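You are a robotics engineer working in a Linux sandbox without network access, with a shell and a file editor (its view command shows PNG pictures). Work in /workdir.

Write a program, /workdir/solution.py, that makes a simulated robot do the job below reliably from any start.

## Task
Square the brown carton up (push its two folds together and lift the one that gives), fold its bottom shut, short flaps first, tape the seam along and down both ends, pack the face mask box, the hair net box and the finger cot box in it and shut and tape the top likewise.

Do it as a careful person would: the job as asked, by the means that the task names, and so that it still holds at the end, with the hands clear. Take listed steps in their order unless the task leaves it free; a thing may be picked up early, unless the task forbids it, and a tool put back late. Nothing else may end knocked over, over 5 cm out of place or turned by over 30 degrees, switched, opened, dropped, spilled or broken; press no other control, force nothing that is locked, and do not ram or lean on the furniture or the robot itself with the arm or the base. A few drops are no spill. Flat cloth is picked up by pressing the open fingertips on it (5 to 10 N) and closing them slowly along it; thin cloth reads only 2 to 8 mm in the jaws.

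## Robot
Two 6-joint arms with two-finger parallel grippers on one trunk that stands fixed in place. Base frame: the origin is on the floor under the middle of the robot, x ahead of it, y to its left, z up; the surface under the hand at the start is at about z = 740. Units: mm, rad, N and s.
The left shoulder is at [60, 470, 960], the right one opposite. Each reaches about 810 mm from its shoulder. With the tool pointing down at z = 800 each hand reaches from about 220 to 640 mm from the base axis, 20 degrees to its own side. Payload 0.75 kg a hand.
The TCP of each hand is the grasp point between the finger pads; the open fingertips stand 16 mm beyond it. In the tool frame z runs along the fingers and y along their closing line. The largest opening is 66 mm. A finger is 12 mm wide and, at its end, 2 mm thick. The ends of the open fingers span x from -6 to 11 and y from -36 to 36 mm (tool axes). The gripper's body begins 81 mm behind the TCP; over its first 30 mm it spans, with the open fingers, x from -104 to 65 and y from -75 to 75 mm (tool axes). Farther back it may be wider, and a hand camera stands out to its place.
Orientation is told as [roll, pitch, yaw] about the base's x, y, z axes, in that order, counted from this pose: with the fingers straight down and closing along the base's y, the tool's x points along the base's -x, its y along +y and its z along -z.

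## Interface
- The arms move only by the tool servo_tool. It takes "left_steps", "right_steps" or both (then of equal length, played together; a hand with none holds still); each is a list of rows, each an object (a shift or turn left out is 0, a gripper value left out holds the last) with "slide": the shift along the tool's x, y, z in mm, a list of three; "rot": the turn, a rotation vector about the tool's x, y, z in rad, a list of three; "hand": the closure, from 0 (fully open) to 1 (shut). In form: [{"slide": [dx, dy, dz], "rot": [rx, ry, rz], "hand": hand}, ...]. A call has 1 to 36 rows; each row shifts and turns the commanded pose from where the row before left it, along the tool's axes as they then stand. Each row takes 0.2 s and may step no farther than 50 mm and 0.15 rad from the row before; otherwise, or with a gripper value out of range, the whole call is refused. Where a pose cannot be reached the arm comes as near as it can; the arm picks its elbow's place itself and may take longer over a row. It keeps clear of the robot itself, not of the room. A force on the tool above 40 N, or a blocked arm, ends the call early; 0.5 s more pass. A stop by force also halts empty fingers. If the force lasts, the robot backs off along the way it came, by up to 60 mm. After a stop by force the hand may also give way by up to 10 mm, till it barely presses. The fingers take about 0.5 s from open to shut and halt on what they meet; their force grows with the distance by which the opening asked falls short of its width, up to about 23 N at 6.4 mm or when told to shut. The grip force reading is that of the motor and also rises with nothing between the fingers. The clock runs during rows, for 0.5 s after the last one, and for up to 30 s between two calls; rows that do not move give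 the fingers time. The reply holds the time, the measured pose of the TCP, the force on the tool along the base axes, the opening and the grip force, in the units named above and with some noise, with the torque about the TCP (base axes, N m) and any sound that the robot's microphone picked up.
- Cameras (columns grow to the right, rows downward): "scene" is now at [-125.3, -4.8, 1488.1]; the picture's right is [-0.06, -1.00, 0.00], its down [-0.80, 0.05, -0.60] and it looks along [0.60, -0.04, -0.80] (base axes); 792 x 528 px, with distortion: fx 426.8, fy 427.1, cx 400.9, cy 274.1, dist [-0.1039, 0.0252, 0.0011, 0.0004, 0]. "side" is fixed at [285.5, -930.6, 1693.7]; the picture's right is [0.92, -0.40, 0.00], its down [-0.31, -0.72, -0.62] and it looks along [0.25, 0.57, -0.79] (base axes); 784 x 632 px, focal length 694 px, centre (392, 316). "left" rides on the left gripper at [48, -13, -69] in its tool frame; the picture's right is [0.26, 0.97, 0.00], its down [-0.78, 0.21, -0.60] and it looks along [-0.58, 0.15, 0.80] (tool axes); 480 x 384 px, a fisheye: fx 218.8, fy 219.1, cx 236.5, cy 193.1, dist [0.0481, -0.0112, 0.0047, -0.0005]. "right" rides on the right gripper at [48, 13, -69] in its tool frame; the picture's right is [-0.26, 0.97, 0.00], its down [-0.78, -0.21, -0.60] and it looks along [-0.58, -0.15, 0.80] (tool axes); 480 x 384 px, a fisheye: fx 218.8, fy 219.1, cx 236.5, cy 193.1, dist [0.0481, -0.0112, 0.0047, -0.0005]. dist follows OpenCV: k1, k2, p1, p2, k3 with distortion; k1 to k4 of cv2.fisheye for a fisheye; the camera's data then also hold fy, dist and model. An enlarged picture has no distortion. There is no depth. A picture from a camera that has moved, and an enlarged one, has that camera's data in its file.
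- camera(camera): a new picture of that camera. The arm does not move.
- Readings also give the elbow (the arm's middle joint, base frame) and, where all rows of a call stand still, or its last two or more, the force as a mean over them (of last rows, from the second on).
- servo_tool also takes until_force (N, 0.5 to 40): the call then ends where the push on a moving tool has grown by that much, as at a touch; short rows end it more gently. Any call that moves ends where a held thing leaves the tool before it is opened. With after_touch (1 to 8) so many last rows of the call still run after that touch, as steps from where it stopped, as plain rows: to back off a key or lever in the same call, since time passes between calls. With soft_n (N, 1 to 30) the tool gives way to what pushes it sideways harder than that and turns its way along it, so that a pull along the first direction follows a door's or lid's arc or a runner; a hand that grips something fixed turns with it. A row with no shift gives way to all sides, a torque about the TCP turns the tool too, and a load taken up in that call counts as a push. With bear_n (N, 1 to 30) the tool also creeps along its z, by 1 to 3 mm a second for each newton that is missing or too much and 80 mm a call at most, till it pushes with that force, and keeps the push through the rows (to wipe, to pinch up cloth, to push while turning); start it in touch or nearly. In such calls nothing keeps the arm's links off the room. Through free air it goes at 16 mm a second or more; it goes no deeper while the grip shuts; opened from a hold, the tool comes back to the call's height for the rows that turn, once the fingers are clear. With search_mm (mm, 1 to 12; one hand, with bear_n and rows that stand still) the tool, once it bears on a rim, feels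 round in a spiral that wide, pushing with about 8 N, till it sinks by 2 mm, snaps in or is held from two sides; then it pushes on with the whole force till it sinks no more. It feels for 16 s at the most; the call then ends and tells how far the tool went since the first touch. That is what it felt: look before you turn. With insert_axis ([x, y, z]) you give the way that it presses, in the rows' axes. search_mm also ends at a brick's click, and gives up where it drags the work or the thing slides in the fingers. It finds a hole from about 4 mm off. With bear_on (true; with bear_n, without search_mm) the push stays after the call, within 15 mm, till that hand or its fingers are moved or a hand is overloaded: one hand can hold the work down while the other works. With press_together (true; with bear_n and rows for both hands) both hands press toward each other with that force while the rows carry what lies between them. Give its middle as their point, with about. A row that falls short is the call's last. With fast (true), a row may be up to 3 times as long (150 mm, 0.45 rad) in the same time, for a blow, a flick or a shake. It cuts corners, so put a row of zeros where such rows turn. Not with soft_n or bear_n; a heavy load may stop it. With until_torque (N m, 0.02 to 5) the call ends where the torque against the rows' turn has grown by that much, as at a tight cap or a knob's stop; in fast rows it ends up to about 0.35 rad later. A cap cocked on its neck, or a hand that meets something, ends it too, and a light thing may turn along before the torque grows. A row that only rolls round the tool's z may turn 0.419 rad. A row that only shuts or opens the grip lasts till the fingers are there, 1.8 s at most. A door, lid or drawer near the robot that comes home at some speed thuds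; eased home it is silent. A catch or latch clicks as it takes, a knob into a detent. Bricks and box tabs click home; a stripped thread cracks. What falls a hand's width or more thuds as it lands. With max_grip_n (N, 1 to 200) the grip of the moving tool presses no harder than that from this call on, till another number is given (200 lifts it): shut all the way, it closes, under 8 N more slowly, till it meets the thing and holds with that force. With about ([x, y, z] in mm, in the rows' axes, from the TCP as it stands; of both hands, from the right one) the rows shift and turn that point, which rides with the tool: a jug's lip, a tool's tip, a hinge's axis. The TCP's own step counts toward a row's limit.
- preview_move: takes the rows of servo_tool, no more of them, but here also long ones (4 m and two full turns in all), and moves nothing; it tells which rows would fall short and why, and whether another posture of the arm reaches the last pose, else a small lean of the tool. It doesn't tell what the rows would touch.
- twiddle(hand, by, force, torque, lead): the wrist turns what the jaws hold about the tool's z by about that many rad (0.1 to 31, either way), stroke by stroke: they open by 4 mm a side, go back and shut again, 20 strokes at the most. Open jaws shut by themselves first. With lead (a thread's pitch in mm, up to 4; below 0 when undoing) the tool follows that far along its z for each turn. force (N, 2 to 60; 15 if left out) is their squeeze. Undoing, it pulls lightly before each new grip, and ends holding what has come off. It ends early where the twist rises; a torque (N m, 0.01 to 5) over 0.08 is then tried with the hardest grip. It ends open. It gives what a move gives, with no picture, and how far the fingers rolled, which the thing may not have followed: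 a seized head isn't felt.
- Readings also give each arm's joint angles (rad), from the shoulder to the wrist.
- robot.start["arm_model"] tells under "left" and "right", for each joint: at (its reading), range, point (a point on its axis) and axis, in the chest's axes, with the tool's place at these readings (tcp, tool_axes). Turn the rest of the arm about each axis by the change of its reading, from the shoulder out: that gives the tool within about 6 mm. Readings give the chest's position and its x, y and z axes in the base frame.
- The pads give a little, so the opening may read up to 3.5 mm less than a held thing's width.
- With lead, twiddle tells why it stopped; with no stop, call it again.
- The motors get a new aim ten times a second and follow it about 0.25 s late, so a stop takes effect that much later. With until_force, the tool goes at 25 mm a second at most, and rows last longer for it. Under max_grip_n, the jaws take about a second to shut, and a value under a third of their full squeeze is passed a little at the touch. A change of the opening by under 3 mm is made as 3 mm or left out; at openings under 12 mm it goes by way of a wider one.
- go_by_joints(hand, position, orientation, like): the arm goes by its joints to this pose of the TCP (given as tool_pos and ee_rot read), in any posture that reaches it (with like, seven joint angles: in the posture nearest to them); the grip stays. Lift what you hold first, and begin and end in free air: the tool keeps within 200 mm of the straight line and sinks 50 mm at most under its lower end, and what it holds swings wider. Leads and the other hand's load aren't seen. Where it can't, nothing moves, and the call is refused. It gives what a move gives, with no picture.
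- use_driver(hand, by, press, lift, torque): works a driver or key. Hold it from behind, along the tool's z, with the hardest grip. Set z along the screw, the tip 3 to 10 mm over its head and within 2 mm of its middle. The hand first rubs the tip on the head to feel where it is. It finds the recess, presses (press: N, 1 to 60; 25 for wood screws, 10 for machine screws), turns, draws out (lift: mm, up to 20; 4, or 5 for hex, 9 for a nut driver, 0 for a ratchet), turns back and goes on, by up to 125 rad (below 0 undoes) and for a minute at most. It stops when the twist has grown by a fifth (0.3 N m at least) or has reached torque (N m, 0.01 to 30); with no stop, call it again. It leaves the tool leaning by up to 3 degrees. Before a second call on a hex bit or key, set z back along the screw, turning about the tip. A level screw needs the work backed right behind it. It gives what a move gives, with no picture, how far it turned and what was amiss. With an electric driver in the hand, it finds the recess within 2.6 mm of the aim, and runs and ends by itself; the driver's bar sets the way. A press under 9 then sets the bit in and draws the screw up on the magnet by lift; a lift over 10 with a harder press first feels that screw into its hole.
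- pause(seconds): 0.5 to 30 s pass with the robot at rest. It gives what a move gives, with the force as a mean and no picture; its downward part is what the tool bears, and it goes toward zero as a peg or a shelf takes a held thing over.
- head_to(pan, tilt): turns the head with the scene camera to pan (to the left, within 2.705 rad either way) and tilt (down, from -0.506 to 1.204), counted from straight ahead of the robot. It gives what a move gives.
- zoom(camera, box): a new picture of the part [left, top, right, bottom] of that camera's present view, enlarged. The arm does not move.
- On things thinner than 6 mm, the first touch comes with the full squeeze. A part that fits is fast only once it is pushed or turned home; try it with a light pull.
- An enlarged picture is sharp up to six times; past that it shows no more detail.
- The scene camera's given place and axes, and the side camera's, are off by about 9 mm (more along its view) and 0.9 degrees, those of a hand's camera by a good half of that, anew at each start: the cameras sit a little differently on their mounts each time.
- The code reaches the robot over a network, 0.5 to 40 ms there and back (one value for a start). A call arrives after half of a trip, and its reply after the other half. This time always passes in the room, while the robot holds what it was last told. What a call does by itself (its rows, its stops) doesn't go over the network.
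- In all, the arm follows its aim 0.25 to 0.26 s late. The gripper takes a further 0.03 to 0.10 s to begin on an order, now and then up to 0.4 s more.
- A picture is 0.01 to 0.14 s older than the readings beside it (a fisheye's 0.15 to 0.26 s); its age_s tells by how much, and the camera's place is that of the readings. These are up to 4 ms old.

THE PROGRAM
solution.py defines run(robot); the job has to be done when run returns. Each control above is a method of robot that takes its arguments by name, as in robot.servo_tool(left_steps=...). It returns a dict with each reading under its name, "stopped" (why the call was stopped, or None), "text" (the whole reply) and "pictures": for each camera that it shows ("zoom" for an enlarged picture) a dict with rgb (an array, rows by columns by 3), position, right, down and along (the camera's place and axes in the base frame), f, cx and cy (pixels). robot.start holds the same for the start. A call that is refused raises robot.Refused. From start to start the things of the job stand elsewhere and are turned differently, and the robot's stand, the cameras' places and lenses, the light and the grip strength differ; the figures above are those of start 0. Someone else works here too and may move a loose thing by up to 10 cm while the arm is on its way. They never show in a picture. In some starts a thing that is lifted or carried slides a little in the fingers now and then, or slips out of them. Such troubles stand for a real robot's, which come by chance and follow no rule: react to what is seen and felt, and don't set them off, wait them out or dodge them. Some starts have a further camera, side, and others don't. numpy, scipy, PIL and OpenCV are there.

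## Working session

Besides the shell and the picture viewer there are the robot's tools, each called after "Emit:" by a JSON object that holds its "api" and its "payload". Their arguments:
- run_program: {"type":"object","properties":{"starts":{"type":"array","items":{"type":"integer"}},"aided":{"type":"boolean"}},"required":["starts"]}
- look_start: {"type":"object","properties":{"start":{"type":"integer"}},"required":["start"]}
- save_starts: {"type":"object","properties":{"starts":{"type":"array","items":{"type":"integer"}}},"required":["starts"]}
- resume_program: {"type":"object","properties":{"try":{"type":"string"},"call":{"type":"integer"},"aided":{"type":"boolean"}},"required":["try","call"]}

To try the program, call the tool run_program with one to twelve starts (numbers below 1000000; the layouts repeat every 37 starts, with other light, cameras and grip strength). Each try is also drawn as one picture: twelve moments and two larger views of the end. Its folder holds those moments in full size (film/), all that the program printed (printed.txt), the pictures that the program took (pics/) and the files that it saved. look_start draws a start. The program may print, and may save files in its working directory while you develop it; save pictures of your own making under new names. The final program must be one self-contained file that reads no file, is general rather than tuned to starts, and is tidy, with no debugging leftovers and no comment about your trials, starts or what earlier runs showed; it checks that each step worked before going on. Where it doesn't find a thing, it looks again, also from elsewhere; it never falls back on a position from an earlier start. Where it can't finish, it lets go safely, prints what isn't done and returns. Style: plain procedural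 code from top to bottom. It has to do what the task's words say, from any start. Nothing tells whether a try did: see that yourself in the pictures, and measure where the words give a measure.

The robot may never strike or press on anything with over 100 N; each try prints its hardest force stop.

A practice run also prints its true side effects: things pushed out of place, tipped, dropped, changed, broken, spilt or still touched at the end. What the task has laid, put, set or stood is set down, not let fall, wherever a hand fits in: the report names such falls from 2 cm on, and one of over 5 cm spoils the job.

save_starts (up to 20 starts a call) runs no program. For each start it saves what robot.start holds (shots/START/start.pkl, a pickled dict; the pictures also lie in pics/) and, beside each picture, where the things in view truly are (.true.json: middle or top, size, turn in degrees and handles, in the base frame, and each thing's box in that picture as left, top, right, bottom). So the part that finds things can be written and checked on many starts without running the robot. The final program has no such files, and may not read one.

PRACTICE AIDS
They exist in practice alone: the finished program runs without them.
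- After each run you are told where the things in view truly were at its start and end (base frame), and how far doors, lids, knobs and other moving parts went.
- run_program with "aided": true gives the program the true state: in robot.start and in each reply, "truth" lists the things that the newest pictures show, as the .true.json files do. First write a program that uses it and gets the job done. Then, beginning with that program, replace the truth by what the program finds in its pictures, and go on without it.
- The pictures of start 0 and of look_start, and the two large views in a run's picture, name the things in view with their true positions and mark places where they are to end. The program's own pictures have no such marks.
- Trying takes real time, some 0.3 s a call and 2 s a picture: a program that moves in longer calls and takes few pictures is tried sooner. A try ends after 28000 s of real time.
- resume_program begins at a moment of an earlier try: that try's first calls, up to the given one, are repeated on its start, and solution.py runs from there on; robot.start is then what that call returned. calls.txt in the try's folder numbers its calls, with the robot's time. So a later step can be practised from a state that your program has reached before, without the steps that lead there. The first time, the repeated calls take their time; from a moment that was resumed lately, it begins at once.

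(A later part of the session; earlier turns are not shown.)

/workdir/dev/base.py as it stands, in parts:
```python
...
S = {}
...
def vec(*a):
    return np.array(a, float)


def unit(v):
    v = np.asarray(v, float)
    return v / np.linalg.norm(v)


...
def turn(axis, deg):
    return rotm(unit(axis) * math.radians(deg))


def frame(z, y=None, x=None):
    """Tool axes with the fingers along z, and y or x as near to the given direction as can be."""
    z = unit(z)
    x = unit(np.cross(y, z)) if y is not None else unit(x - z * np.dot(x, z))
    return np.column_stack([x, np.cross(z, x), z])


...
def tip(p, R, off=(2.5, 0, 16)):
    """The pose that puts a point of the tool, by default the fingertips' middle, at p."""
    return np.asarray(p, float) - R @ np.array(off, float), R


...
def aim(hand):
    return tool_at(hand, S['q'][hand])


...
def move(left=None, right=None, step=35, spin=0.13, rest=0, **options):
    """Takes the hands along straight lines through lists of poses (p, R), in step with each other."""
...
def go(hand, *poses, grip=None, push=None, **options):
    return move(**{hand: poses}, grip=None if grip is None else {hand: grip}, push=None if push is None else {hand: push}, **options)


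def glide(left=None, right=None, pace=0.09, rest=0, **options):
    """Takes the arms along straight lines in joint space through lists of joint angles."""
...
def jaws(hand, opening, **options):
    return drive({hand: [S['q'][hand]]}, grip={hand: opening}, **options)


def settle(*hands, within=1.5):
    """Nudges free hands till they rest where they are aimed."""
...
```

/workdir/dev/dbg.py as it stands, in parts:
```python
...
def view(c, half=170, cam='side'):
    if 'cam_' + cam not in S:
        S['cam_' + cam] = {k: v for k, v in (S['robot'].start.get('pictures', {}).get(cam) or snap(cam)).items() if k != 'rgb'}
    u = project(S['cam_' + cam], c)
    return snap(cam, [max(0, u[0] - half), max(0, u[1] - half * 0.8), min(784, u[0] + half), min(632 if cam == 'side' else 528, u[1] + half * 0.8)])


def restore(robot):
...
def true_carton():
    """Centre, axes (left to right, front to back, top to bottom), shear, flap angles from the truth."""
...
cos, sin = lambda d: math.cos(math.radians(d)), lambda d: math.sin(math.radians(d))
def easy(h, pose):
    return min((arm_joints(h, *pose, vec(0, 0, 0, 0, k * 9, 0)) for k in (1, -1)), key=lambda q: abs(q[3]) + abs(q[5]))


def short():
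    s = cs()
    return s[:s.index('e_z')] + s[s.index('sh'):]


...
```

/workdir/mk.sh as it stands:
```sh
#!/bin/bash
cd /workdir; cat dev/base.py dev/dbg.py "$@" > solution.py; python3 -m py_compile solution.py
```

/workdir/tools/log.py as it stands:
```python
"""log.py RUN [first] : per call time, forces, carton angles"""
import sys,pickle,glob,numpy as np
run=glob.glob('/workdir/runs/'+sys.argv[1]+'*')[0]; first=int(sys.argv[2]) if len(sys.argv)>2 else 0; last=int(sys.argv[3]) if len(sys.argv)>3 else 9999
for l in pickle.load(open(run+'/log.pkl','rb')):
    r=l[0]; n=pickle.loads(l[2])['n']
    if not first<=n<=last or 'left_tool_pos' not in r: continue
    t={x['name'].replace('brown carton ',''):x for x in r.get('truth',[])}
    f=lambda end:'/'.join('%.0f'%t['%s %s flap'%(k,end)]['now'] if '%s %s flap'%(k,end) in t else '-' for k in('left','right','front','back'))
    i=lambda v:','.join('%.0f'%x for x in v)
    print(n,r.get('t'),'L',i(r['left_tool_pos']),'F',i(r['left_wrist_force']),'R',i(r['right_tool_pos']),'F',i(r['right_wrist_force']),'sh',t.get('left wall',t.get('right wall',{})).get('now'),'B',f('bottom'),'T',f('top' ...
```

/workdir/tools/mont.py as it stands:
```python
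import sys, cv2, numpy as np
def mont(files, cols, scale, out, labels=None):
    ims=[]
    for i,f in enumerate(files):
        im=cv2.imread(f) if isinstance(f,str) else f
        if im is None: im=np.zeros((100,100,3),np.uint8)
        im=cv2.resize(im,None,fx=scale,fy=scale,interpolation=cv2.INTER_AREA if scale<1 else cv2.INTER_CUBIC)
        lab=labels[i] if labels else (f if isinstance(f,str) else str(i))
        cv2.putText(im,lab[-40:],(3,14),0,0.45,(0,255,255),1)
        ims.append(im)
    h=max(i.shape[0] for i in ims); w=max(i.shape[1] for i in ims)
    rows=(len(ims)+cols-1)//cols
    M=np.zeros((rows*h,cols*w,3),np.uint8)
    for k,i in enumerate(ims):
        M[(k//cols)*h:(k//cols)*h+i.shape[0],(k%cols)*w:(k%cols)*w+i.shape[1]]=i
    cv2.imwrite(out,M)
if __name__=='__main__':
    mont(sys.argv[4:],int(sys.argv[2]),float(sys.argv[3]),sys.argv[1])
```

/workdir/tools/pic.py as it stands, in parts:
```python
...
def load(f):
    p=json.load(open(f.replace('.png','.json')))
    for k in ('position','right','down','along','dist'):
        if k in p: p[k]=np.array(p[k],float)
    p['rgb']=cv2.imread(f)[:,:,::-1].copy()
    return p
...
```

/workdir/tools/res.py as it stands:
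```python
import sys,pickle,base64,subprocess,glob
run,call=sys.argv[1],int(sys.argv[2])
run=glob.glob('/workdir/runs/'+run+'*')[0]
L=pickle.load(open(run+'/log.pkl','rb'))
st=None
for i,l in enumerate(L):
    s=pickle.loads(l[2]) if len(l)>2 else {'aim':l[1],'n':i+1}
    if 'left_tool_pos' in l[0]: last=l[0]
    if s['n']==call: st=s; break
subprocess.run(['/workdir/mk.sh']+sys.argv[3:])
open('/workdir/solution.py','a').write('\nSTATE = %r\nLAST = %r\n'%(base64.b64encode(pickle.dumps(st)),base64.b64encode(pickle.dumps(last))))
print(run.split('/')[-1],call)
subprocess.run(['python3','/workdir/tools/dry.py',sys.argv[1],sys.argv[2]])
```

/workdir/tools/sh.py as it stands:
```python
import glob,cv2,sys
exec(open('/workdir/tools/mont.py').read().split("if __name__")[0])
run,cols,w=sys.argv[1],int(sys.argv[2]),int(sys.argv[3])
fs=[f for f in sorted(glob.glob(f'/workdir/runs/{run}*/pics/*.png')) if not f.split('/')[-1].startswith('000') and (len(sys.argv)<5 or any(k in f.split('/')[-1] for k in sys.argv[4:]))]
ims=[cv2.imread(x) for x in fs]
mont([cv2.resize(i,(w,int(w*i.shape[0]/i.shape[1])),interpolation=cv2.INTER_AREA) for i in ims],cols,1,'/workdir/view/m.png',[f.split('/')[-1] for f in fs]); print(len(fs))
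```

View /workdir/start0/pics/000_side.png

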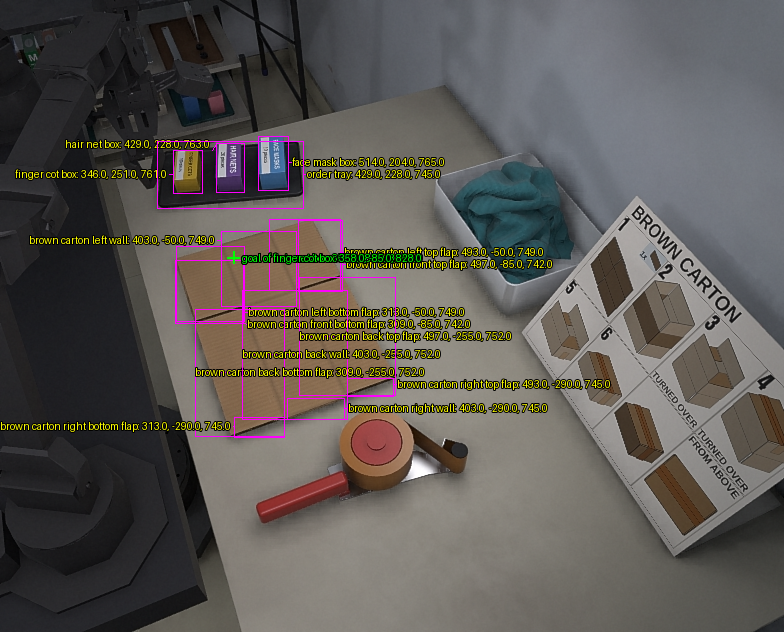

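View /workdir/runs/045_start11/pics/139_zoom.png

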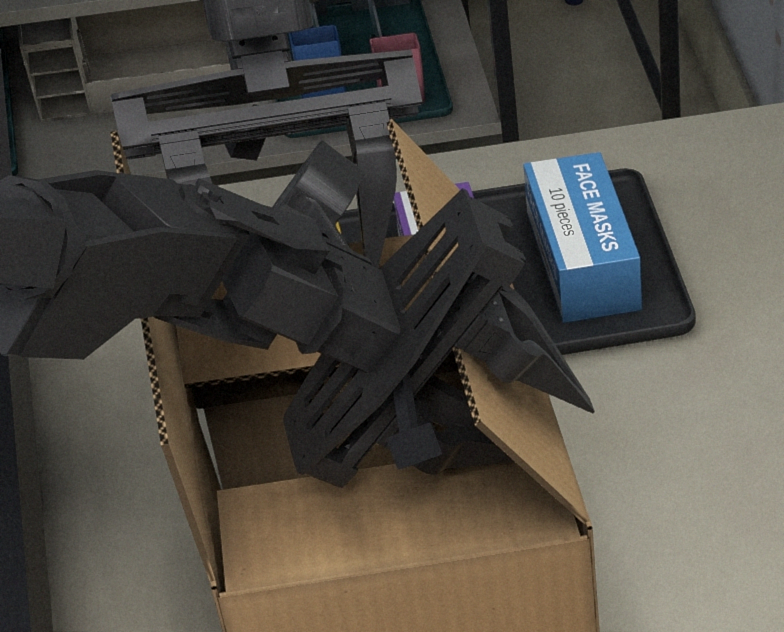

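```bash
cd /workdir && cat dev/e15.py dev/e16.py dev/e6.py
```

```text
cos, sin = lambda d: math.cos(math.radians(d)), lambda d: math.sin(math.radians(d))


def test(robot):
    restore(robot)
    c, C, th = true_carton()
    e = unit(C[:, 0] * vec(1, 1, 0)); b = np.cross(e, Z)
    H = c - e * 121.75 + b * 47
    def on(phi, off=4, r=68, z=0):
        g = np.interp(phi, (0, 45, 90, 115), (0, 10, 35, 52))
        d, n = b * cos(phi) + e * sin(phi), -e * cos(phi) + b * sin(phi)
        return tip(H + d * r + n * off + Z * z, frame((e * cos(g) - b * sin(g)) * cos(12) - Z * sin(12), x=-Z))
    p, R = aim('left')
    go('left', (p - e * 60 + Z * 100, R)); glide([arm_joints('left', *on(0, 80, z=140), vec(1, .7, 1.8, 0, -.8, 0))]); go('left', on(0, 50), on(0, 20)); st('ready ' + cs())
    for top in (60, 90, 112):
        go('left', *[on(f) for f in np.linspace(0, top, 7)], step=15, rest=2); st('f%d %s' % (top, cs()), ['left'])
        view(H, 150)
        go('left', *[on(f, 8) for f in np.linspace(top, 0, 7)[1:]], on(0, 20), step=20, rest=2); print('free', cs())
    take(robot.pause(seconds=10)); print('wait', cs())
    p, R = aim('right')
    go('right', (p + Z * 30, R), step=8, push=Z * 0, rest=3); print('let go', cs())
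    view(H, 150)

cos, sin = lambda d: math.cos(math.radians(d)), lambda d: math.sin(math.radians(d))


def easy(h, pose):
    return min((arm_joints(h, *pose, vec(0, 0, 0, 0, k * 9, 0)) for k in (1, -1)), key=lambda q: abs(q[3]) + abs(q[5]))


def test(robot):
    restore(robot)
    c, C, th = true_carton()
    e = unit(C[:, 0] * vec(1, 1, 0)); b = np.cross(e, Z)
    P = c + Z * 38 + e * 38 * cos(th)
    def hold(P, roll, gap=0, e=e):
        M = turn(e, -roll); b = np.cross(e, Z)
        return [tip(P - e * (124 + gap), M @ frame(e, x=-b))], [tip(P + e * (124 + gap), M @ frame(-e, x=-b))]
    l, r = hold(P + Z * 130, 0, 70)
    pl, Rl = aim('left'); pr, Rr = aim('right')
    move([(pl - e * 60 + Z * 120, Rl)], [(pr + e * 80 + Z * 50, Rr)])
    print(easy('left', l[0]).round(2), easy('right', r[0]).round(2))
    glide([easy('left', l[0])], [easy('right', r[0])], grip={'left': 60, 'right': 60})
    move(*hold(P, 0, 25)); settle('left', 'right')
    move(*hold(P, 0, 0), step=8, rest=1); st('near ' + cs())
    move(*hold(P, 0, 0), rest=2, push={'left': e * 8, 'right': -e * 8}); st('pinch ' + cs())
    move(*hold(P + Z * 50, 0), step=15); st('up ' + cs())
    for roll, z in ((30, 90), (60, 90), (90, 60)):
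        move(*hold(P + Z * z, roll)); print('r%d %s' % (roll, cs()))
    Q = vec(400, -160, P[2] + 60)
    move(*hold(Q, 90, 0, -Y), push={'left': -Y * 8, 'right': Y * 8})
    Q[2] += 881 - true_carton()[0][2]
    move(*hold(Q, 90, 0, -Y), step=10, rest=1); st('low ' + cs())
    move(*hold(Q, 90, 3, -Y), rest=2, push={'left': e * 0, 'right': e * 0})
    move(*hold(Q, 90, 60, -Y), step=8, rest=2); print('free ' + cs())
    take(robot.pause(seconds=3)); print('wait ' + cs())
    view(true_carton()[0], 170)
def test(robot):
    begin(robot); use_cal(33)
    hub = vec(556.5, -590, 769)
    g, R = hub + PG, RG
    glide(right=[arm_joints('right', g + 120 * Z, R, vec(-0.53, 0.11, 2.32, -1.73, -0.35, -1.82))]); st('high', ['right'])
    go('right', (g + 45 * Z, R), rest=2); st('above', ['right'])
    snap('right')
    go('right', (g + 2 * Z, R), step=10, rest=2); st('at', ['right'])
    settle('right'); st('at', ['right'])
    jaws('right', 0); st('grip %s' % S['last']['right_grasp_force'], ['right'])
    view(vec(480, -600, 800), 150); print(gun())
    S['load']['right'] = (0.35, RG.T @ -PG)
    go('right', (g + 40 * Z, R), step=8, rest=2); st('lift', ['right'])
    go('right', (g + 150 * Z, R), step=15, rest=2); st('lift', ['right'])
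    view(vec(480, -600, 900), 150); print(gun(), S['last']['right_ft_torque'])
    G = gunframe(Y, -20)
    glide(right=[vec(-.3, -.3, 1.9, -1.0, -.3, -2.0), vec(0.2, -.2, 1.8, -.8, .6, .3), arm_joints('right', *held(vec(503, -420, 850), G))], pace=.06, rest=2); st('over', ['right'])
    snap('right')
    view(vec(503, -400, 900), 170); print(gun(), S['last']['right_ft_torque'])
    snap('scene')
```

```bash
cd /workdir && python3 tools/log.py 042 84 | cut -c1-150 | awk '{print $1,$2,$(NF-9),$(NF-8),$(NF-7),$(NF-6),$(NF-5),$(NF-4),$(NF-3),$(NF-2)}' ; echo; python3 tools/log.py 043 84 | awk '{print $1,$2,$6,$(NF-9),$(NF-8),$(NF-7),$(NF-6),$(NF-5),$(NF-4),$(NF-3),$(NF-2)}'; cat dev/e18.py
```

```text
84 133.8 R 399,-359,1079 F -1,-0,-3 sh 83.9 B 42/-0/-3/0
85 141.4 R 374,-321,1044 F -0,0,-3 sh 83.9 B 42/-0/-3/0
86 142.3 R 373,-321,1045 F 0,-1,-3 sh 83.9 B 42/-0/-3/0
87 143.4 R 373,-321,1045 F 0,0,-2 sh 83.9 B 42/-0/-3/0
88 144.4 R 373,-321,1045 F 1,-1,-2 sh 83.9 B 42/-0/-3/0
89 145.9 R 374,-321,1046 F 1,-0,-2 sh 83.9 B 42/-0/-3/0
90 146.8 R 374,-321,1046 F 0,-0,-2 sh 84.5 B 42/-0/-2/0
91 147.8 R 372,-301,998 F 1,-1,2 sh 84.6 B 42/-0/-2/0
92 150.3 R 372,-233,974 F -2,-7,2 sh 89.8 B 42/53/-0/0
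93 152.5 R 371,-264,995 F 5,3,0 sh 86.5 B 42/25/-0/0
94 156.0 R 371,-217,947 F -4,-5,4 sh 87.7 B 42/84/-0/-2
95 158.2 R 370,-265,996 F 5,2,0 sh 86.4 B 42/42/-0/-2
96 161.7 R 370,-216,948 F -5,-5,4 sh 87.6 B 42/84/-0/-2
97 187.2 R 371,-215,947 F -2,-3,4 sh 87.7 B 42/85/-0/-2
98 189.4 R 370,-265,995 F 5,2,0 sh 86.6 B 42/60/-0/-2
99 192.9 R 368,-217,921 F -3,-2,4 sh 87.6 B 42/112/-0/-2
100 195.1 R 371,-265,994 F 5,3,1 sh 87.2 B 42/70/-0/-2
101 198.6 R 370,-222,906 F 1,1,6 sh 87.1 B 42/128/-0/-2
102 201.8 R 370,-264,995 F 5,2,0 sh 87.7 B 42/86/-0/-2
103 205.3 R 370,-223,904 F -0,1,7 sh 87.1 B 42/129/-0/-2
104 230.8 R 368,-222,901 F 1,2,3 sh 87.0 B 42/131/-0/-2
105 234.0 R 369,-264,995 F 5,2,0 sh 87.0 B 42/130/-0/-2
106 254.5 R 368,-266,995 F 3,1,-0 sh 87.1 B 42/129/-0/-1

107 256.4 0,0,-0 R 459,-256,1026 F 1,-1,1 sh 87.1 B 42/128/-0/-1
108 257.4 -0,0,0 R 460,-254,1023 F 0,-0,3 sh 87.1 B 42/128/-0/-1
109 258.9 1,-1,1 R 459,-236,1002 F 1,-1,2 sh 87.1 B 42/128/-0/-1
110 259.9 1,-1,1 R 459,-235,1002 F -1,-2,4 sh 87.1 B 42/127/-0/-2
111 260.8 0,-1,1 R 459,-235,1002 F -0,-2,4 sh 87.2 B 42/127/-0/-1
112 261.9 3,-6,2 R 459,-235,1002 F -0,-1,4 sh 87.2 B 42/127/-0/-1
113 263.5 1,-1,2 R 459,-235,1002 F -0,-1,4 sh 87.2 B 42/127/-0/-1
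114 267.3 -2,4,5 R 459,-235,1002 F -0,-1,4 sh 88.0 B 103/79/-0/-1
115 287.8 -2,3,3 R 459,-235,1002 F -1,-1,4 sh 87.6 B 106/79/-0/-1
116 290.6 5,-7,1 R 459,-235,1002 F 0,-2,4 sh 87.6 B 75/79/-0/-1
117 291.5 5,-7,1 R 459,-235,1000 F 3,0,2 sh 87.6 B 75/79/-0/-1
118 292.7 4,-6,0 R 461,-285,1056 F -0,0,-4 sh 87.6 B 75/79/-0/-1
119 294.8 0,-1,2 R 483,-162,992 F 12,3,0 sh 87.6 B 75/79/-0/-1
120 295.7 0,-0,2 R 482,-162,996 F 10,4,-0 sh 87.6 B 75/79/-0/-1
121 300.2 1,-8,1 R 437,-189,985 F -2,-1,-0 sh 89.6 B 74/79/8/9

def short(): 
    s = cs()
    return s[:s.index('e_z')] + s[s.index('sh'):]


def test(robot):
    restore(robot)
    c, C, th = true_carton()
    e = unit(C[:, 0] * vec(1, 1, 0)); a = np.cross(Z, e)
    B = c + (e * cos(th) + a * sin(th)) * 85 + a * 1.75
    RR = frame(-e * cos(50) - Z * sin(50), x=-Z)
    g = lambda back: tip(B + e * 70 + Z * 112 - RR[:, 2] * back, RR)
    def on(phi, off=5, r=60, up=0):
        H = c - e * 121.75 + Z * 47
        g = np.interp(phi, (0, 90, 135), (40, 28, 24))
        d, n = Z * cos(phi) + e * sin(phi), -e * cos(phi) + Z * sin(phi)
        return tip(H + d * r + n * off + Z * up, frame(e * sin(g) - Z * cos(g), x=-e))
    go('right', (aim('right')[0] + e * 40 + Z * 40, aim('right')[1]), g(70), g(30), grip=30); settle('right'); go('right', g(0), step=10, rest=1); jaws('right', 0); st('grip ' + short(), ['right'])
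    jaws('left', 40); p, R = aim('left'); go('left', (p - R[:, 2] * 80, R)); go('left', on(30, 30, up=40), on(30, 8), grip=60)
    go('left', *[on(f) for f in np.linspace(40, 112, 7)], step=12, rest=2); st('f ' + short(), ['left'])
    take(robot.pause(seconds=20))
    go('left', *[on(f, 8) for f in np.linspace(112, 40, 5)[1:]], on(20, 30, up=30), step=20, rest=2); print('free', short())
    jaws('right', 40); go('right', g(80))
    c, C, th = true_carton()
    def long(k, phi, off=5, r=62, up=0):
        H = c + a * 86.75 * k + Z * 51
        d, n = Z * cos(phi) - a * k * sin(phi), a * k * cos(phi) + Z * sin(phi)
        az, pitch = np.interp(phi, (0, 90), (32, 15)), np.interp(phi, (0, 90), (30, 45))
        return tip(H + d * r + n * off + Z * up, frame(-k * (e * cos(az) + a * sin(az)) * cos(pitch) - Z * sin(pitch), x=-Z))
    move([long(-1, 0, 30, up=50), long(-1, 0, 20)], [long(1, 0, 30, up=50), long(1, 0, 20)], grip={'left': 0, 'right': 0}); settle('left', 'right')
    f0 = 0
    for wait in (0, 30, 60, 120):
        move(*[[long(k, f) for f in np.linspace(f0, 90, 10)] for k in (-1, 1)], step=10, rest=1)
        move(*[[long(k, 90)] for k in (-1, 1)], rest=2, push={'left': -Z * 5, 'right': -Z * 5}); st('shut ' + short())
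        if not wait: view(c + Z * 47, 150)
        for i in range(wait // 30):
            take(robot.pause(seconds=30))
        f0 = 35
        move(*[[long(k, f) for f in np.linspace(90, f0, 5)] for k in (-1, 1)], step=20, rest=2, push={'left': Z * 0, 'right': Z * 0}); print('free', wait, short())
    take(robot.pause(seconds=30)); print('wait', short())
    view(c + Z * 47, 150)
```

```bash
cd /workdir && python3 - <<'E'
import json
d=json.load(open('shots/11/pics/000_scene.true.json'))
for t in d['things']:
    print({k:v for k,v in t.items() if k not in('box',)})
print([k for k in d])
E
```

```text
{'name': 'brown carton', 'centre': [353.0, -135.0, 742.0], 'size': [240.0, 101.0, 4.0], 'yaw': -90.0, 'tilt': 0, 'foot_top_z': [740.0, 743.0]}
{'name': 'face mask box', 'centre': [528.0, 151.0, 765.0], 'size': [115.0, 52.0, 42.0], 'yaw': -90.0, 'tilt': 0, 'foot_top_z': [744.0, 786.0]}
{'name': 'brown carton inside', 'top': [308.0, -135.0, 828.0], 'size': [228.0, 158.0], 'yaw': -90.0}
{'name': 'hair net box', 'centre': [440.0, 151.0, 763.0], 'size': [105.0, 50.0, 38.0], 'yaw': -90.0, 'tilt': 0, 'foot_top_z': [744.0, 782.0]}
{'name': 'finger cot box', 'centre': [354.0, 151.0, 761.0], 'size': [90.0, 46.0, 34.0], 'yaw': -90.0, 'tilt': 0, 'foot_top_z': [744.0, 778.0]}
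{'name': 'order tray', 'centre': [440.0, 151.0, 745.0], 'size': [170.0, 290.0, 11.0], 'yaw': -90.0, 'tilt': 0, 'foot_top_z': [740.0, 751.0]}
{'name': 'brown carton back wall', 'centre': [353.0, -305.0, 752.0], 'moves': 'turns', 'axis': [-1.0, 0.0, 0.0], 'pivot': [353.0, -425.0, 750.0], 'now': 178.0, 'shut_open': [90.0, 0.0]}
{'name': 'brown carton left wall', 'centre': [353.0, -100.0, 749.0], 'moves': 'turns', 'axis': [-1.0, 0.0, 0.0], 'pivot': [353.0, -185.0, 750.0], 'now': 2.0, 'shut_open': [90.0, 0.0]}
{'name': 'brown carton back top flap', 'centre': [447.0, -305.0, 752.0], 'handles': [[482.0, -305.0, 752.0]], 'moves': 'turns', 'axis': [0.0, 1.0, 0.0], 'pivot': [404.0, -305.0, 752.0], 'now': 0.0, 'shut_open': [90.0, 0.0]}
{'name': 'brown carton back bottom flap', 'centre': [259.0, -305.0, 752.0], 'handles': [[224.0, -344.0, 752.0]], 'moves': 'turns', 'axis': [0.0, -1.0, 0.0], 'pivot': [302.0, -305.0, 752.0], 'now': 0.0, 'shut_open': [90.0, 0.0]}
{'name': 'brown carton right wall', 'centre': [353.0, -340.0, 745.0], 'moves': 'turns', 'axis': [-1.0, 0.0, 0.0], 'pivot': [353.0, -255.0, 743.0], 'now': 2.0, 'shut_open': [90.0, 0.0]}
{'name': 'brown carton front top flap', 'centre': [447.0, -135.0, 742.0], 'handles': [[482.0, -135.0, 742.0]], 'moves': 'turns', 'axis': [0.0, -1.0, 0.0], 'pivot': [404.0, -135.0, 742.0], 'now': 0.0, 'shut_open': [90.0, 0.0]}
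{'name': 'brown carton front bottom flap', 'centre': [259.0, -135.0, 742.0], 'handles': [[224.0, -96.0, 742.0]], 'moves': 'turns', 'axis': [0.0, 1.0, 0.0], 'pivot': [302.0, -135.0, 742.0], 'now': 0.0, 'shut_open': [90.0, 0.0]}
{'name': 'brown carton left top flap', 'centre': [443.0, -100.0, 749.0], 'handles': [[478.0, -100.0, 749.0]], 'moves': 'turns', 'axis': [0.0, 1.0, -0.03], 'pivot': [400.0, -100.0, 749.0], 'now': 0.0, 'shut_open': [90.0, 0.0]}
{'name': 'brown carton left bottom flap', 'centre': [263.0, -100.0, 749.0], 'handles': [[228.0, -127.0, 750.0]], 'moves': 'turns', 'axis': [0.0, -1.0, 0.03], 'pivot': [306.0, -100.0, 749.0], 'now': 0.0, 'shut_open': [90.0, 0.0]}
{'name': 'brown carton right top flap', 'centre': [443.0, -340.0, 745.0], 'handles': [[478.0, -340.0, 745.0]], 'moves': 'turns', 'axis': [0.0, -1.0, 0.03], 'pivot': [400.0, -340.0, 745.0], 'now': -0.0, 'shut_open': [90.0, 0.0]}
['time_s', 'things']
```

```bash
cd /workdir && cat > dev/e21.py <<'E'

def test(robot):
    restore(robot)
    c, C, th = true_carton()
    e = unit(C[:, 0] * vec(1, 1, 0)); a = np.cross(Z, e)
    pl, Rl = aim('left'); pr, Rr = aim('right')
    move([(pl - e * 100 + Z * 150, Rl)], [(pr + Z * 200, Rr)])
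    F = c - (e * cos(th) + a * sin(th)) * 85 - a * 1.75
    c = F + a * 86.75
    RL = frame(e * cos(50) - Z * sin(50), x=-Z)
    gl = lambda back: tip(F - e * 35 + Z * 112 - RL[:, 2] * back - a * 2.5, RL)
    def spot(n, phi, r, off):
        H = c + n * 121.75 + Z * 47 if abs(n @ e) > 0.5 else c + n * 86.75 + Z * 51
        return H + (Z * cos(phi) - n * sin(phi)) * r + (n * cos(phi) + Z * sin(phi)) * off
    def lean(n, g):
        return frame(-n * sin(g) - Z * cos(g), x=n)
    right = lambda phi, off, up=0: tip(spot(e, phi, 64, off) + Z * up, lean(e, np.interp(phi, (0, 90), (30, 0))))
    left = lambda phi, off, up=0: tip(spot(-e, phi, 64, off) + Z * up - a * 15, lean(-e, 54))
    glide([easy('left', gl(70))], [easy('right', right(0, 40, up=50))], grip={'right': 60, 'left': 30})
    go('left', gl(30)); settle('left'); go('left', gl(0), step=10, rest=1); jaws('left', 0); print('grip', short())
    go('right', right(0, 20))
    go('right', *[right(f, 4) for f in np.linspace(0, 105, 8)], step=12, rest=1); st('fold ' + short(), ['right'])
    go('right', *[right(f, 8) for f in (85, 65, 45)], step=20); print('free', short())
    RR = frame(-Z, x=e)
    def cage(h, tilt=0, opening=3.5):
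        M = turn(e, tilt)
        return tip(c + a * 86.75 + Z * 51 + e * 62 + M @ (Z * h - a * (opening / 2 - 1.75)), M @ RR)
    go('right', (right(45, 8)[0] * vec(1, 1, 0) + Z * cage(105)[0][2], RR), cage(105), grip=30); settle('right')
    go('right', cage(58), step=12, rest=1); jaws('right', 0); st('grip ' + short(), ['right'])
    jaws('left', 40); go('left', gl(80)); go('left', left(30, 30, up=40), left(30, 8), grip=16)
    go('left', *[left(f, 4) for f in np.linspace(40, 92, 6)], step=12, rest=2, push=-Z * 6); st('left ' + short(), ['left'])
    go('right', cage(58, 0, 24), grip=30, rest=2)
    go('right', cage(-6, 0, 24), step=8, rest=2, push=-Z * 4); st('cage ' + short(), ['right'])
    for t in (28, 56):
        go('right', *[cage(-6, t - k, 24) for k in (21, 14, 7, 0)], spin=0.07, rest=1, push=-Z * 6); st('t%d %s' % (t, short()), ['right'])
    view(c + Z * 80, 130)
    go('left', left(80, 8), left(80, 15), step=10, push=Z * 0, rest=1); print('L off', short())
    def back(phi, off, up=0, out=0):
        az = np.interp(phi, (45, 90), (15, 0))
        return tip(spot(a, phi, 56, off) - e * (62 + out) + Z * up, lean(-e * cos(az) + a * sin(az), 50))
    p, R = left(80, 15)
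    go('left', (p - e * 30 + Z * 70, R), back(45, 15, 35, 20), back(45, 15), grip=0); settle('left'); print('L over', short())
    go('left', back(50, 3), step=6, rest=2, push=-(a + Z) * 3); st('L on ' + short(), ['left'])
    view(c + Z * 80, 130)
    go('right', cage(20, 52, 20), step=8, push=Z * 0); print('R off', short())
    go('right', cage(110, 52, 20), step=15, rest=1); print('R out', short())
    go('left', *[back(f, 3) for f in (60, 70, 80, 90)], step=8, rest=2, push=-Z * 10); st('back ' + short(), ['left'])
    view(c + Z * 80, 130)
E
python3 tools/res.py 039 83 dev/e21.py
```

```text
dry ok 33 calls 52 s
039_start11 83
```

Emit:
{"api": "resume_program", "payload": {"try": "runs/039_start11", "call": 83, "aided": true}}

```text
start 11: the program ran to its end; ended at 192 s after 40 calls; force stops 0; side effects: carton back is still touched; picture: runs/046_start11/film.png
truly, at the start (base frame, mm): brown carton middle [353.0, -135.0, 742.0], turned -90.0 degrees; face mask box middle [528.0, 151.0, 765.0], turned -90.0 degrees; brown carton inside top [308.0, -135.0, 828.0], turned -90.0 degrees; hair net box middle [440.0, 151.0, 763.0], turned -90.0 degrees; finger cot box middle [354.0, 151.0, 761.0], turned -90.0 degrees; order tray middle [440.0, 151.0, 745.0], turned -90.0 degrees; brown carton back wall middle [353.0, -305.0, 752.0], turned to 178.0 degrees (shut 90.0, open 0.0); brown carton left wall middle [353.0, -100.0, 749.0], turned to 2.0 degrees (shut 90.0, open 0.0); brown carton back top flap middle [447.0, -305.0, 752.0], turned to 0.0 degrees (shut 90.0, open 0.0); brown carton back bottom flap middle [259.0, -305.0, 752.0], turned to 0.0 degrees (shut 90.0, open 0.0); brown carton right wall middle [353.0, -340.0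, 745.0], turned to 2.0 degrees (shut 90.0, open 0.0); brown carton front top flap middle [447.0, -135.0, 742.0], turned to 0.0 degrees (shut 90.0, open 0.0); brown carton front bottom flap middle [259.0, -135.0, 742.0], turned to 0.0 degrees (shut 90.0, open 0.0); brown carton left top flap middle [443.0, -100.0, 749.0], turned to 0.0 degrees (shut 90.0, open 0.0); brown carton left bottom flap middle [263.0, -100.0, 749.0], turned to 0.0 degrees (shut 90.0, open 0.0); brown carton right top flap middle [443.0, -340.0, 745.0], turned to -0.0 degrees (shut 90.0, open 0.0)
truly, at the end (base frame, mm): brown carton middle [205.0, -174.0, 876.0], turned -85.0 degrees; face mask box middle [528.0, 151.0, 765.0], turned -90.0 degrees; brown carton inside top [292.0, -166.0, 921.0], turned -85.0 degrees; hair net box middle [440.0, 151.0, 763.0], turned -90.0 degrees; finger cot box middle [354.0, 151.0, 761.0], turned -90.0 degrees; brown carton back bottom flap middle [362.0, -167.0, 967.0], turned to 22.3 degrees (shut 90.0, open 0.0); brown carton right bottom flap middle [300.0, -248.0, 924.0], turned to 89.2 degrees (shut 90.0, open 0.0); brown carton back wall middle [379.0, -165.0, 876.0], turned to 92.3 degrees (shut 90.0, open 0.0); brown carton left bottom flap middle [283.0, -90.0, 932.0], turned to 78.3 degrees (shut 90.0, open 0.0); brown carton left wall middle [281.0, -48.0, 876.0], turned to 87.7 degrees (shut 90.0, open 0.0); brown carton front bottom flap middle [204.0, -174.0, 970.0], turned to -1.2 degrees (shut 90.0, open 0.0); brown carton right wall middle [303.0, -291.0, 876.0], turned to 87.7 degrees (shut 90.0, open 0.0); brown carton back top flap middle [380.0, -165.0, 783.0], turned to -1.2 degrees (shut 90.0, open 0.0); brown carton left top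 flap middle [281.0, -48.0, 787.0], turned to 0.0 degrees (shut 90.0, open 0.0); brown carton right top flap middle [303.0, -291.0, 787.0], turned to -0.0 degrees (shut 90.0, open 0.0); brown carton front top flap middle [206.0, -174.0, 783.0], turned to 1.6 degrees (shut 90.0, open 0.0)
truly, parts that move: brown carton back wall turns from 90 (shut) to 0 (open) degrees: 178 at the start, 91.9 to 178 on the way, 92.3 at the end; brown carton left wall turns from 90 (shut) to 0 (open) degrees: 2 at the start, 2 to 88.1 on the way, 87.7 at the end; brown carton back top flap turns from 90 (shut) to 0 (open) degrees: 0 at the start, -2 to 0.4 on the way, -1.2 at the end; brown carton back bottom flap turns from 90 (shut) to 0 (open) degrees: 0 at the start, -0.7 to 43.3 on the way, 22.3 at the end; brown carton right wall turns from 90 (shut) to 0 (open) degrees: 2 at the start, 2 to 88.1 on the way, 87.7 at the end; brown carton front top flap turns from 90 (shut) to 0 (open) degrees: 0 at the start, 0 to 3.4 on the way, 1.6 at the end; brown carton front bottom flap turns from 90 (shut) to 0 (open) degrees: 0 at the start, -10.8 to 0.2 on the way, -1.2 at the end; brown carton left top flap turns from 90 (shut) to 0 (open) degrees: 0 at the start, 0 to 0 on the way, 0 at the end
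grip c[ 367 -159  877] yaw-87 sh84 B42/-0/-2/0 T0/-0/1/0
94 fold c[366 -152 876] yaw-86 sh88 B42/101/-0/0 T0/-0/1/0 | r p[371 -209 931] e[4 -3 5] r0.3 F[1 -1 7] w60
free c[ 365 -154  876] yaw-86 sh87 B42/55/0/-0 T0/-0/1/0
102 grip c[365 -155 876] yaw-87 sh87 B42/55/0/-0 T0/-0/1/0 | r p[454 -204 999] e[1 1 -2] r0.3 F[5 4 2] w3
106 left c[366 -157 877] yaw-87 sh88 B102/51/-1/-0 T0/-0/1/0 | l p[344 -81 933] e[-1 1 -3] r0.6 F[0 2 4] w16
108 cage c[366 -158 876] yaw-87 sh88 B103/91/-1/-0 T0/-0/1/0 | r p[443 -202 941] e[0 3 3] r0.5 F[2 2 11] w31
109 t28 c[365 -158 876] yaw-87 sh88 B103/102/-1/19 T0/-0/2/-1 | r p[440 -203 934] e[1 2 3] r0.5 F[5 4 8] w31
110 t56 c[363 -158 876] yaw-87 sh88 B103/104/-10/43 T0/-0/3/-2 | r p[442 -203 932] e[3 2 8] r0.8 F[2 2 10] w30
L off c[ 363 -158  876] yaw-87 sh88 B102/104/-11/43 T0/-0/3/-2
L over c[ 363 -158  876] yaw-87 sh88 B97/104/-11/43 T0/-0/3/-2
118 L on c[362 -158 876] yaw-87 sh88 B84/104/-11/43 T0/-0/3/-2 | l p[416 -72 978] e[9 3 0] r1.3 F[12 -8 4] w0
R off c[ 335 -163  876] yaw-85 sh88 B82/101/-1/32 T0/-0/3/-2
R out c[ 308 -166  876] yaw-90 sh88 B78/89/-1/22 T0/-0/2/-1
122 back c[292 -169 876] yaw-85 sh88 B78/89/-1/22 T0/-0/2/-1 | l p[387 -71 918] e[-3 4 -25] r2.8 F[4 -4 0] w0
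```

```bash
cd /workdir && python3 tools/sh.py 046 3 520; python3 tools/log.py 046 110 | cut -c1-130
```

```text
3
110 177.7 L 341,-81,927 F -0,2,4 R 443,-201,933 F 2,2,10 sh 87.7 B 103/104/-10/43 T 0/-0/3/-2
112 179.1 L 342,-80,949 F -1,-1,-4 R 443,-201,933 F 2,2,12 sh 87.7 B 102/104/-11/43 T 0/-0/3/-2
113 181.3 L 420,-80,988 F -7,8,-2 R 442,-201,933 F 1,1,12 sh 87.7 B 99/104/-11/43 T 0/-0/3/-2
114 182.2 L 421,-82,988 F 3,-2,2 R 442,-201,933 F 2,2,11 sh 87.7 B 98/104/-11/43 T 0/-0/3/-2
115 183.1 L 420,-80,982 F 5,-3,0 R 442,-201,933 F 2,2,12 sh 87.7 B 98/104/-11/43 T 0/-0/3/-2
116 184.1 L 418,-79,981 F -5,4,-2 R 442,-201,933 F 2,1,11 sh 87.7 B 97/104/-11/43 T 0/-0/3/-2
117 185.0 L 419,-78,982 F -2,2,-1 R 442,-201,933 F 1,2,12 sh 87.7 B 97/104/-11/43 T 0/-0/3/-2
118 186.5 L 417,-76,974 F 12,-8,4 R 442,-201,933 F -3,-0,12 sh 87.7 B 84/104/-11/43 T 0/-0/3/-2
120 187.9 L 399,-84,971 F 4,-4,2 R 421,-204,943 F 2,2,-2 sh 87.7 B 82/101/-1/32 T 0/-0/3/-2
121 189.9 L 396,-85,970 F 4,-3,-0 R 351,-208,1000 F 3,4,-1 sh 87.7 B 78/89/-1/22 T 0/-0/2/-1
122 192.4 L 386,-73,914 F 4,-4,-0 R 351,-208,1000 F 3,3,-1 sh 87.7 B 78/89/-1/22 T 0/-0/2/-1
```

View /workdir/view/m.png

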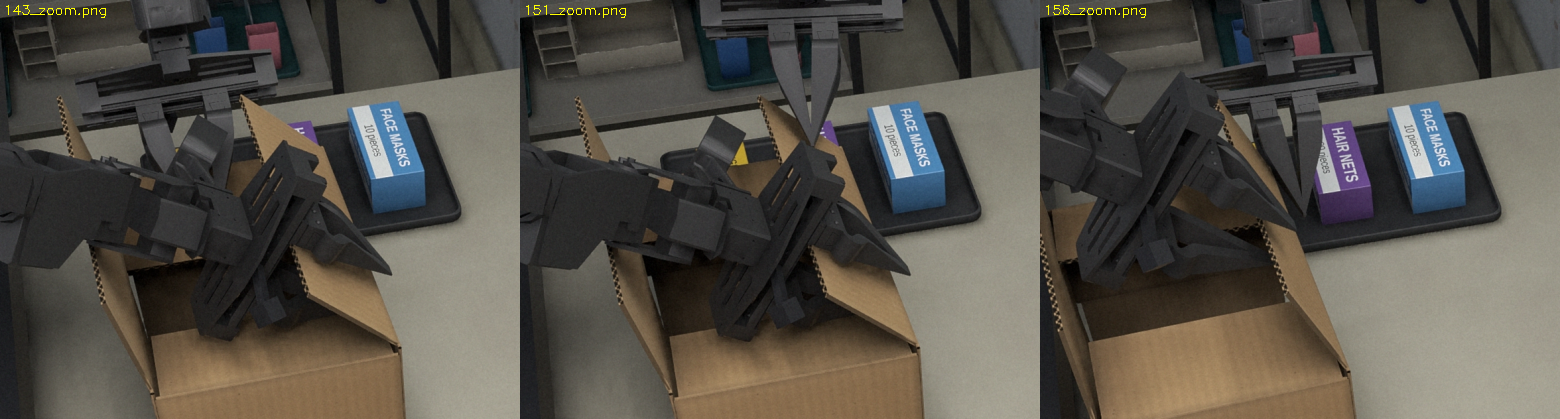

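```bash
cd /workdir
cat > dev/e22.py <<'E'

def test(robot):
    restore(robot)
    c, C, th = true_carton()
    e = unit(C[:, 0] * vec(1, 1, 0)); a = np.cross(Z, e)
    c = c + (e * cos(th) + a * sin(th)) * 85 - a * 85
    def spot(n, phi, r, off):
        H = c + n * 121.75 + Z * 47 if abs(n @ e) > 0.5 else c + n * 86.75 + Z * 51
        return H + (Z * cos(phi) - n * sin(phi)) * r + (n * cos(phi) + Z * sin(phi)) * off
    def lean(n, g):
        return frame(-n * sin(g) - Z * cos(g), x=n)
    def nip(phi, out=0):
        return tip(spot(a, phi, 62, 0) - e * (98 + out), frame(e, x=a * sin(phi) - Z * cos(phi)))
    p, R = aim('left')
    go('left', (p + Z * 20, R), step=10, push=Z * 0)
    go('left', (p - e * 110 + Z * 50, R), nip(43, 70), nip(43, 35), grip=44); settle('left'); st('L near ' + short(), ['left'])
    go('left', nip(43), step=10, rest=1); jaws('left', 0); st('L nip ' + short(), ['left'])
    view(c + Z * 80, 130)
    p, R = aim('right')
    go('right', (p - R[:, 2] * 25 + Z * 8, R), step=8, push=Z * 0); print('R off', short())
    go('right', (p - R[:, 2] * 70 + Z * 12, R), (p - R[:, 2] * 115 + Z * 25, R), step=15, rest=1); st('R out ' + short())
    go('left', *[nip(f) for f in (50, 60, 70, 78)], spin=0.08, rest=2); st('rolled ' + short(), ['left'])
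    RP = frame(-Z, x=a)
    press = lambda phi, off, up=0: tip(spot(a, phi, 54, off) + e * 25 + Z * up, RP)
    glide(right=[easy('right', press(80, 10, 130))]); go('right', press(80, 15), grip=40); settle('right')
    go('right', press(80, 2), step=6, rest=1, push=-Z * 5); st('R on ' + short(), ['right'])
    jaws('left', 10); go('left', nip(78, 40), step=10); print('L out', short())
    go('right', press(90, 2), step=6, rest=1, push=-Z * 10); st('R down ' + short(), ['right'])
    view(c + Z * 80, 130)
    def front(phi, off, up=0, out=0):
        return tip(spot(-a, phi, 56, off) + a * 31 - e * (62 + out) + Z * up, lean(-e, 50))
    go('left', nip(60, 80), front(0, 14, 30, 90), front(0, 14), grip=60); settle('left'); st('L by ' + short(), ['left'])
    for top in (30, 60, 90):
        go('left', *[front(f, 3) for f in (top - 20, top - 10, top)], step=10, rest=1); st('front %d ' % top + short(), ['left'])
    go('left', front(90, 2), rest=2, push=-Z * 16); st('straddle ' + short(), ['left'])
    go('right', press(90, 2, 60), step=10, rest=1, push=Z * 0); st('R away ' + short())
    view(c + Z * 80, 130)
E
python3 tools/res.py 046 110 dev/e22.py
```

```text
dry ok 26 calls 38 s
046_start11 110DRY call 112 left limit [0.68 0.45 1.89 2.08 0.98 3.1 ]
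DRY call 112 left jump [ 0.7   0.39  1.92  2.03  0.88 -3.04] [0.68 0.45 1.89 2.08 0.98 3.1 ]
DRY call 128 left limit [ 0.81  0.24  2.01  2.03  0.66 -3.06]
DRY call 128 left jump [0.77 0.3  2.02 2.1  0.77 3.03] [ 0.81  0.24  2.01  2.03  0.66 -3.06]
```

```bash
cd /workdir && python3 - <<'E'
s=open('dev/e22.py').read()
s=s.replace("go('left', (p - e * 110 + Z * 50, R), nip(43, 70), nip(43, 35), grip=44)","go('left', (p - e * 150 + Z * 90, R)); print(S['q']['left'].round(2)); q = easy('left', (nip(43, 120)[0] + Z * 60, nip(43)[1])); print(q.round(2)); glide([q]); go('left', nip(43, 70), nip(43, 35), grip=44)")
open('dev/e22.py','w').write(s)
E
python3 tools/res.py 046 110 dev/e22.py
```

```text
dry ok 28 calls 42 s
046_start11 110
```

Emit:
{"api": "resume_program", "payload": {"try": "runs/046_start11", "call": 110, "aided": true}}

```text
start 11: the program ran to its end; ended at 228 s after 36 calls; force stops 0; side effects: carton back bottom is still touched; picture: runs/047_start11/film.png
truly, at the start (base frame, mm): brown carton middle [353.0, -135.0, 742.0], turned -90.0 degrees; face mask box middle [528.0, 151.0, 765.0], turned -90.0 degrees; brown carton inside top [308.0, -135.0, 828.0], turned -90.0 degrees; hair net box middle [440.0, 151.0, 763.0], turned -90.0 degrees; finger cot box middle [354.0, 151.0, 761.0], turned -90.0 degrees; order tray middle [440.0, 151.0, 745.0], turned -90.0 degrees; brown carton back wall middle [353.0, -305.0, 752.0], turned to 178.0 degrees (shut 90.0, open 0.0); brown carton left wall middle [353.0, -100.0, 749.0], turned to 2.0 degrees (shut 90.0, open 0.0); brown carton back top flap middle [447.0, -305.0, 752.0], turned to 0.0 degrees (shut 90.0, open 0.0); brown carton back bottom flap middle [259.0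, -305.0, 752.0], turned to 0.0 degrees (shut 90.0, open 0.0); brown carton right wall middle [353.0, -340.0, 745.0], turned to 2.0 degrees (shut 90.0, open 0.0); brown carton front top flap middle [447.0, -135.0, 742.0], turned to 0.0 degrees (shut 90.0, open 0.0); brown carton front bottom flap middle [259.0, -135.0, 742.0], turned to 0.0 degrees (shut 90.0, open 0.0); brown carton left top flap middle [443.0, -100.0, 749.0], turned to 0.0 degrees (shut 90.0, open 0.0); brown carton left bottom flap middle [263.0, -100.0, 749.0], turned to 0.0 degrees (shut 90.0, open 0.0); brown carton right top flap middle [443.0, -340.0, 745.0], turned to -0.0 degrees (shut 90.0, open 0.0)
truly, at the end (base frame, mm): brown carton middle [267.0, -169.0, 876.0], turned -86.0 degrees; face mask box middle [528.0, 151.0, 765.0], turned -90.0 degrees; brown carton inside top [354.0, -163.0, 921.0], turned -86.0 degrees; hair net box middle [440.0, 151.0, 763.0], turned -90.0 degrees; finger cot box middle [354.0, 151.0, 761.0], turned -90.0 degrees; brown carton left bottom flap middle [348.0, -86.0, 923.0], turned to 90.0 degrees (shut 90.0, open 0.0); brown carton back bottom flap middle [397.0, -163.0, 927.0], turned to 90.3 degrees (shut 90.0, open 0.0); brown carton left wall middle [346.0, -43.0, 876.0], turned to 89.1 degrees (shut 90.0, open 0.0); brown carton right bottom flap middle [360.0, -243.0, 923.0], turned to 90.0 degrees (shut 90.0, open 0.0); brown carton back wall middle [440.0, -160.0, 876.0], turned to 90.9 degrees (shut 90.0, open 0.0); brown carton front bottom flap middle [262.0, -170.0, 970.0], turned to -7.2 degrees (shut 90.0, open 0.0); brown carton right wall middle [362.0, -286.0, 876.0], turned to 89.1 degrees (shut 90.0, open 0.0); brown carton left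 top flap middle [346.0, -43.0, 787.0], turned to -0.2 degrees (shut 90.0, open 0.0); brown carton back top flap middle [441.0, -160.0, 783.0], turned to -0.7 degrees (shut 90.0, open 0.0); brown carton front top flap middle [268.0, -169.0, 783.0], turned to 1.7 degrees (shut 90.0, open 0.0); brown carton right top flap middle [362.0, -286.0, 787.0], turned to 0.2 degrees (shut 90.0, open 0.0)
truly, parts that move: brown carton back wall turns from 90 (shut) to 0 (open) degrees: 178 at the start, 90.8 to 178 on the way, 90.9 at the end; brown carton left wall turns from 90 (shut) to 0 (open) degrees: 2 at the start, 2 to 89.2 on the way, 89.1 at the end; brown carton back top flap turns from 90 (shut) to 0 (open) degrees: 0 at the start, -1.7 to 0.4 on the way, -0.7 at the end; brown carton back bottom flap turns from 90 (shut) to 0 (open) degrees: 0 at the start, -0.7 to 90.3 on the way, 90.3 at the end; brown carton right wall turns from 90 (shut) to 0 (open) degrees: 2 at the start, 2 to 89.2 on the way, 89.1 at the end; brown carton front top flap turns from 90 (shut) to 0 (open) degrees: 0 at the start, -4.1 to 4.2 on the way, 1.7 at the end; brown carton front bottom flap turns from 90 (shut) to 0 (open) degrees: 0 at the start, -20.1 to 0.2 on the way, -7.2 at the end; brown carton left top flap turns from 90 (shut) to 0 (open) degrees: 0 at the start, -0.2 to 0 on the way, -0.2 at the end
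[ 0.73  0.07  1.88  1.04  0.72 -1.44]
[ 0.54  0.31  1.96 -1.16 -1.13  0.03]
118 L near c[362 -158 876] yaw-87 sh88 B94/104/-11/43 T0/-0/3/-2 | l p[398 -11 974] e[0 -1 -1] r0.2 F[0 0 0] w44
120 L nip c[363 -158 876] yaw-88 sh88 B84/104/-11/43 T0/-0/4/-2 | l p[400 -46 975] e[0 -1 1] r0.1 F[-3 4 1] w3
R off c[ 353 -161  877] yaw-89 sh88 B84/99/-5/41 T0/-0/4/-2
123 R out c[330 -165 882] yaw-96 sh88 B84/89/-11/40 T0/-0/2/-1 | l p[384 -57 979] e[-17 -11 4] r2.3 F[-5 2 3] w3 | r p[349 -215 1013] e[5 -4 -1] r1.3 F[5 1 -4] w30
124 rolled c[341 -168 892] yaw-96 sh88 B86/89/-20/58 T0/-0/-4/-1 | l p[377 -53 969] e[-4 -7 28] r3.5 F[-2 2 14] w6
131 R on c[357 -158 876] yaw-91 sh88 B88/89/-7/76 T-0/0/4/-1 | r p[398 -185 957] e[3 0 2] r0.5 F[1 0 7] w40
L out c[ 357 -157  876] yaw-91 sh88 B88/89/-7/77 T-0/0/4/-1
134 R down c[357 -157 876] yaw-91 sh88 B90/90/-7/90 T-0/0/4/-1 | r p[397 -186 946] e[2 -1 0] r0.4 F[1 0 12] w40
140 L by c[354 -165 876] yaw-86 sh89 B90/90/-19/90 T-0/0/1/-0 | l p[289 -93 996] e[-1 -1 0] r0.2 F[4 -2 3] w59
141 front 30 c[354 -165 876] yaw-86 sh89 B90/90/-7/90 T-0/0/1/-0 | l p[329 -91 992] e[-1 -1 2] r0.4 F[-4 6 0] w60
142 front 60 c[354 -165 876] yaw-86 sh89 B90/90/-7/90 T-0/0/1/-0 | l p[350 -91 973] e[0 -2 3] r0.4 F[-5 6 0] w60
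143 front 90 c[354 -165 876] yaw-86 sh89 B90/90/-7/90 T-0/0/1/-0 | l p[359 -92 948] e[0 -3 5] r0.5 F[0 -1 2] w60
144 straddle c[354 -165 876] yaw-86 sh89 B90/90/-7/90 T-0/0/1/-0 | l p[359 -92 946] e[-1 -3 4] r1.1 F[1 -3 18] w60
145 R away c[354 -164 876] yaw-86 sh89 B90/90/-7/90 T-0/0/2/-1 | l p[359 -92 947] e[-1 -3 6] r1.2 F[2 -3 19] w60 | r p[395 -186 1001] e[1 -1 -4] r1.1 F[0 0 -3] w40
```

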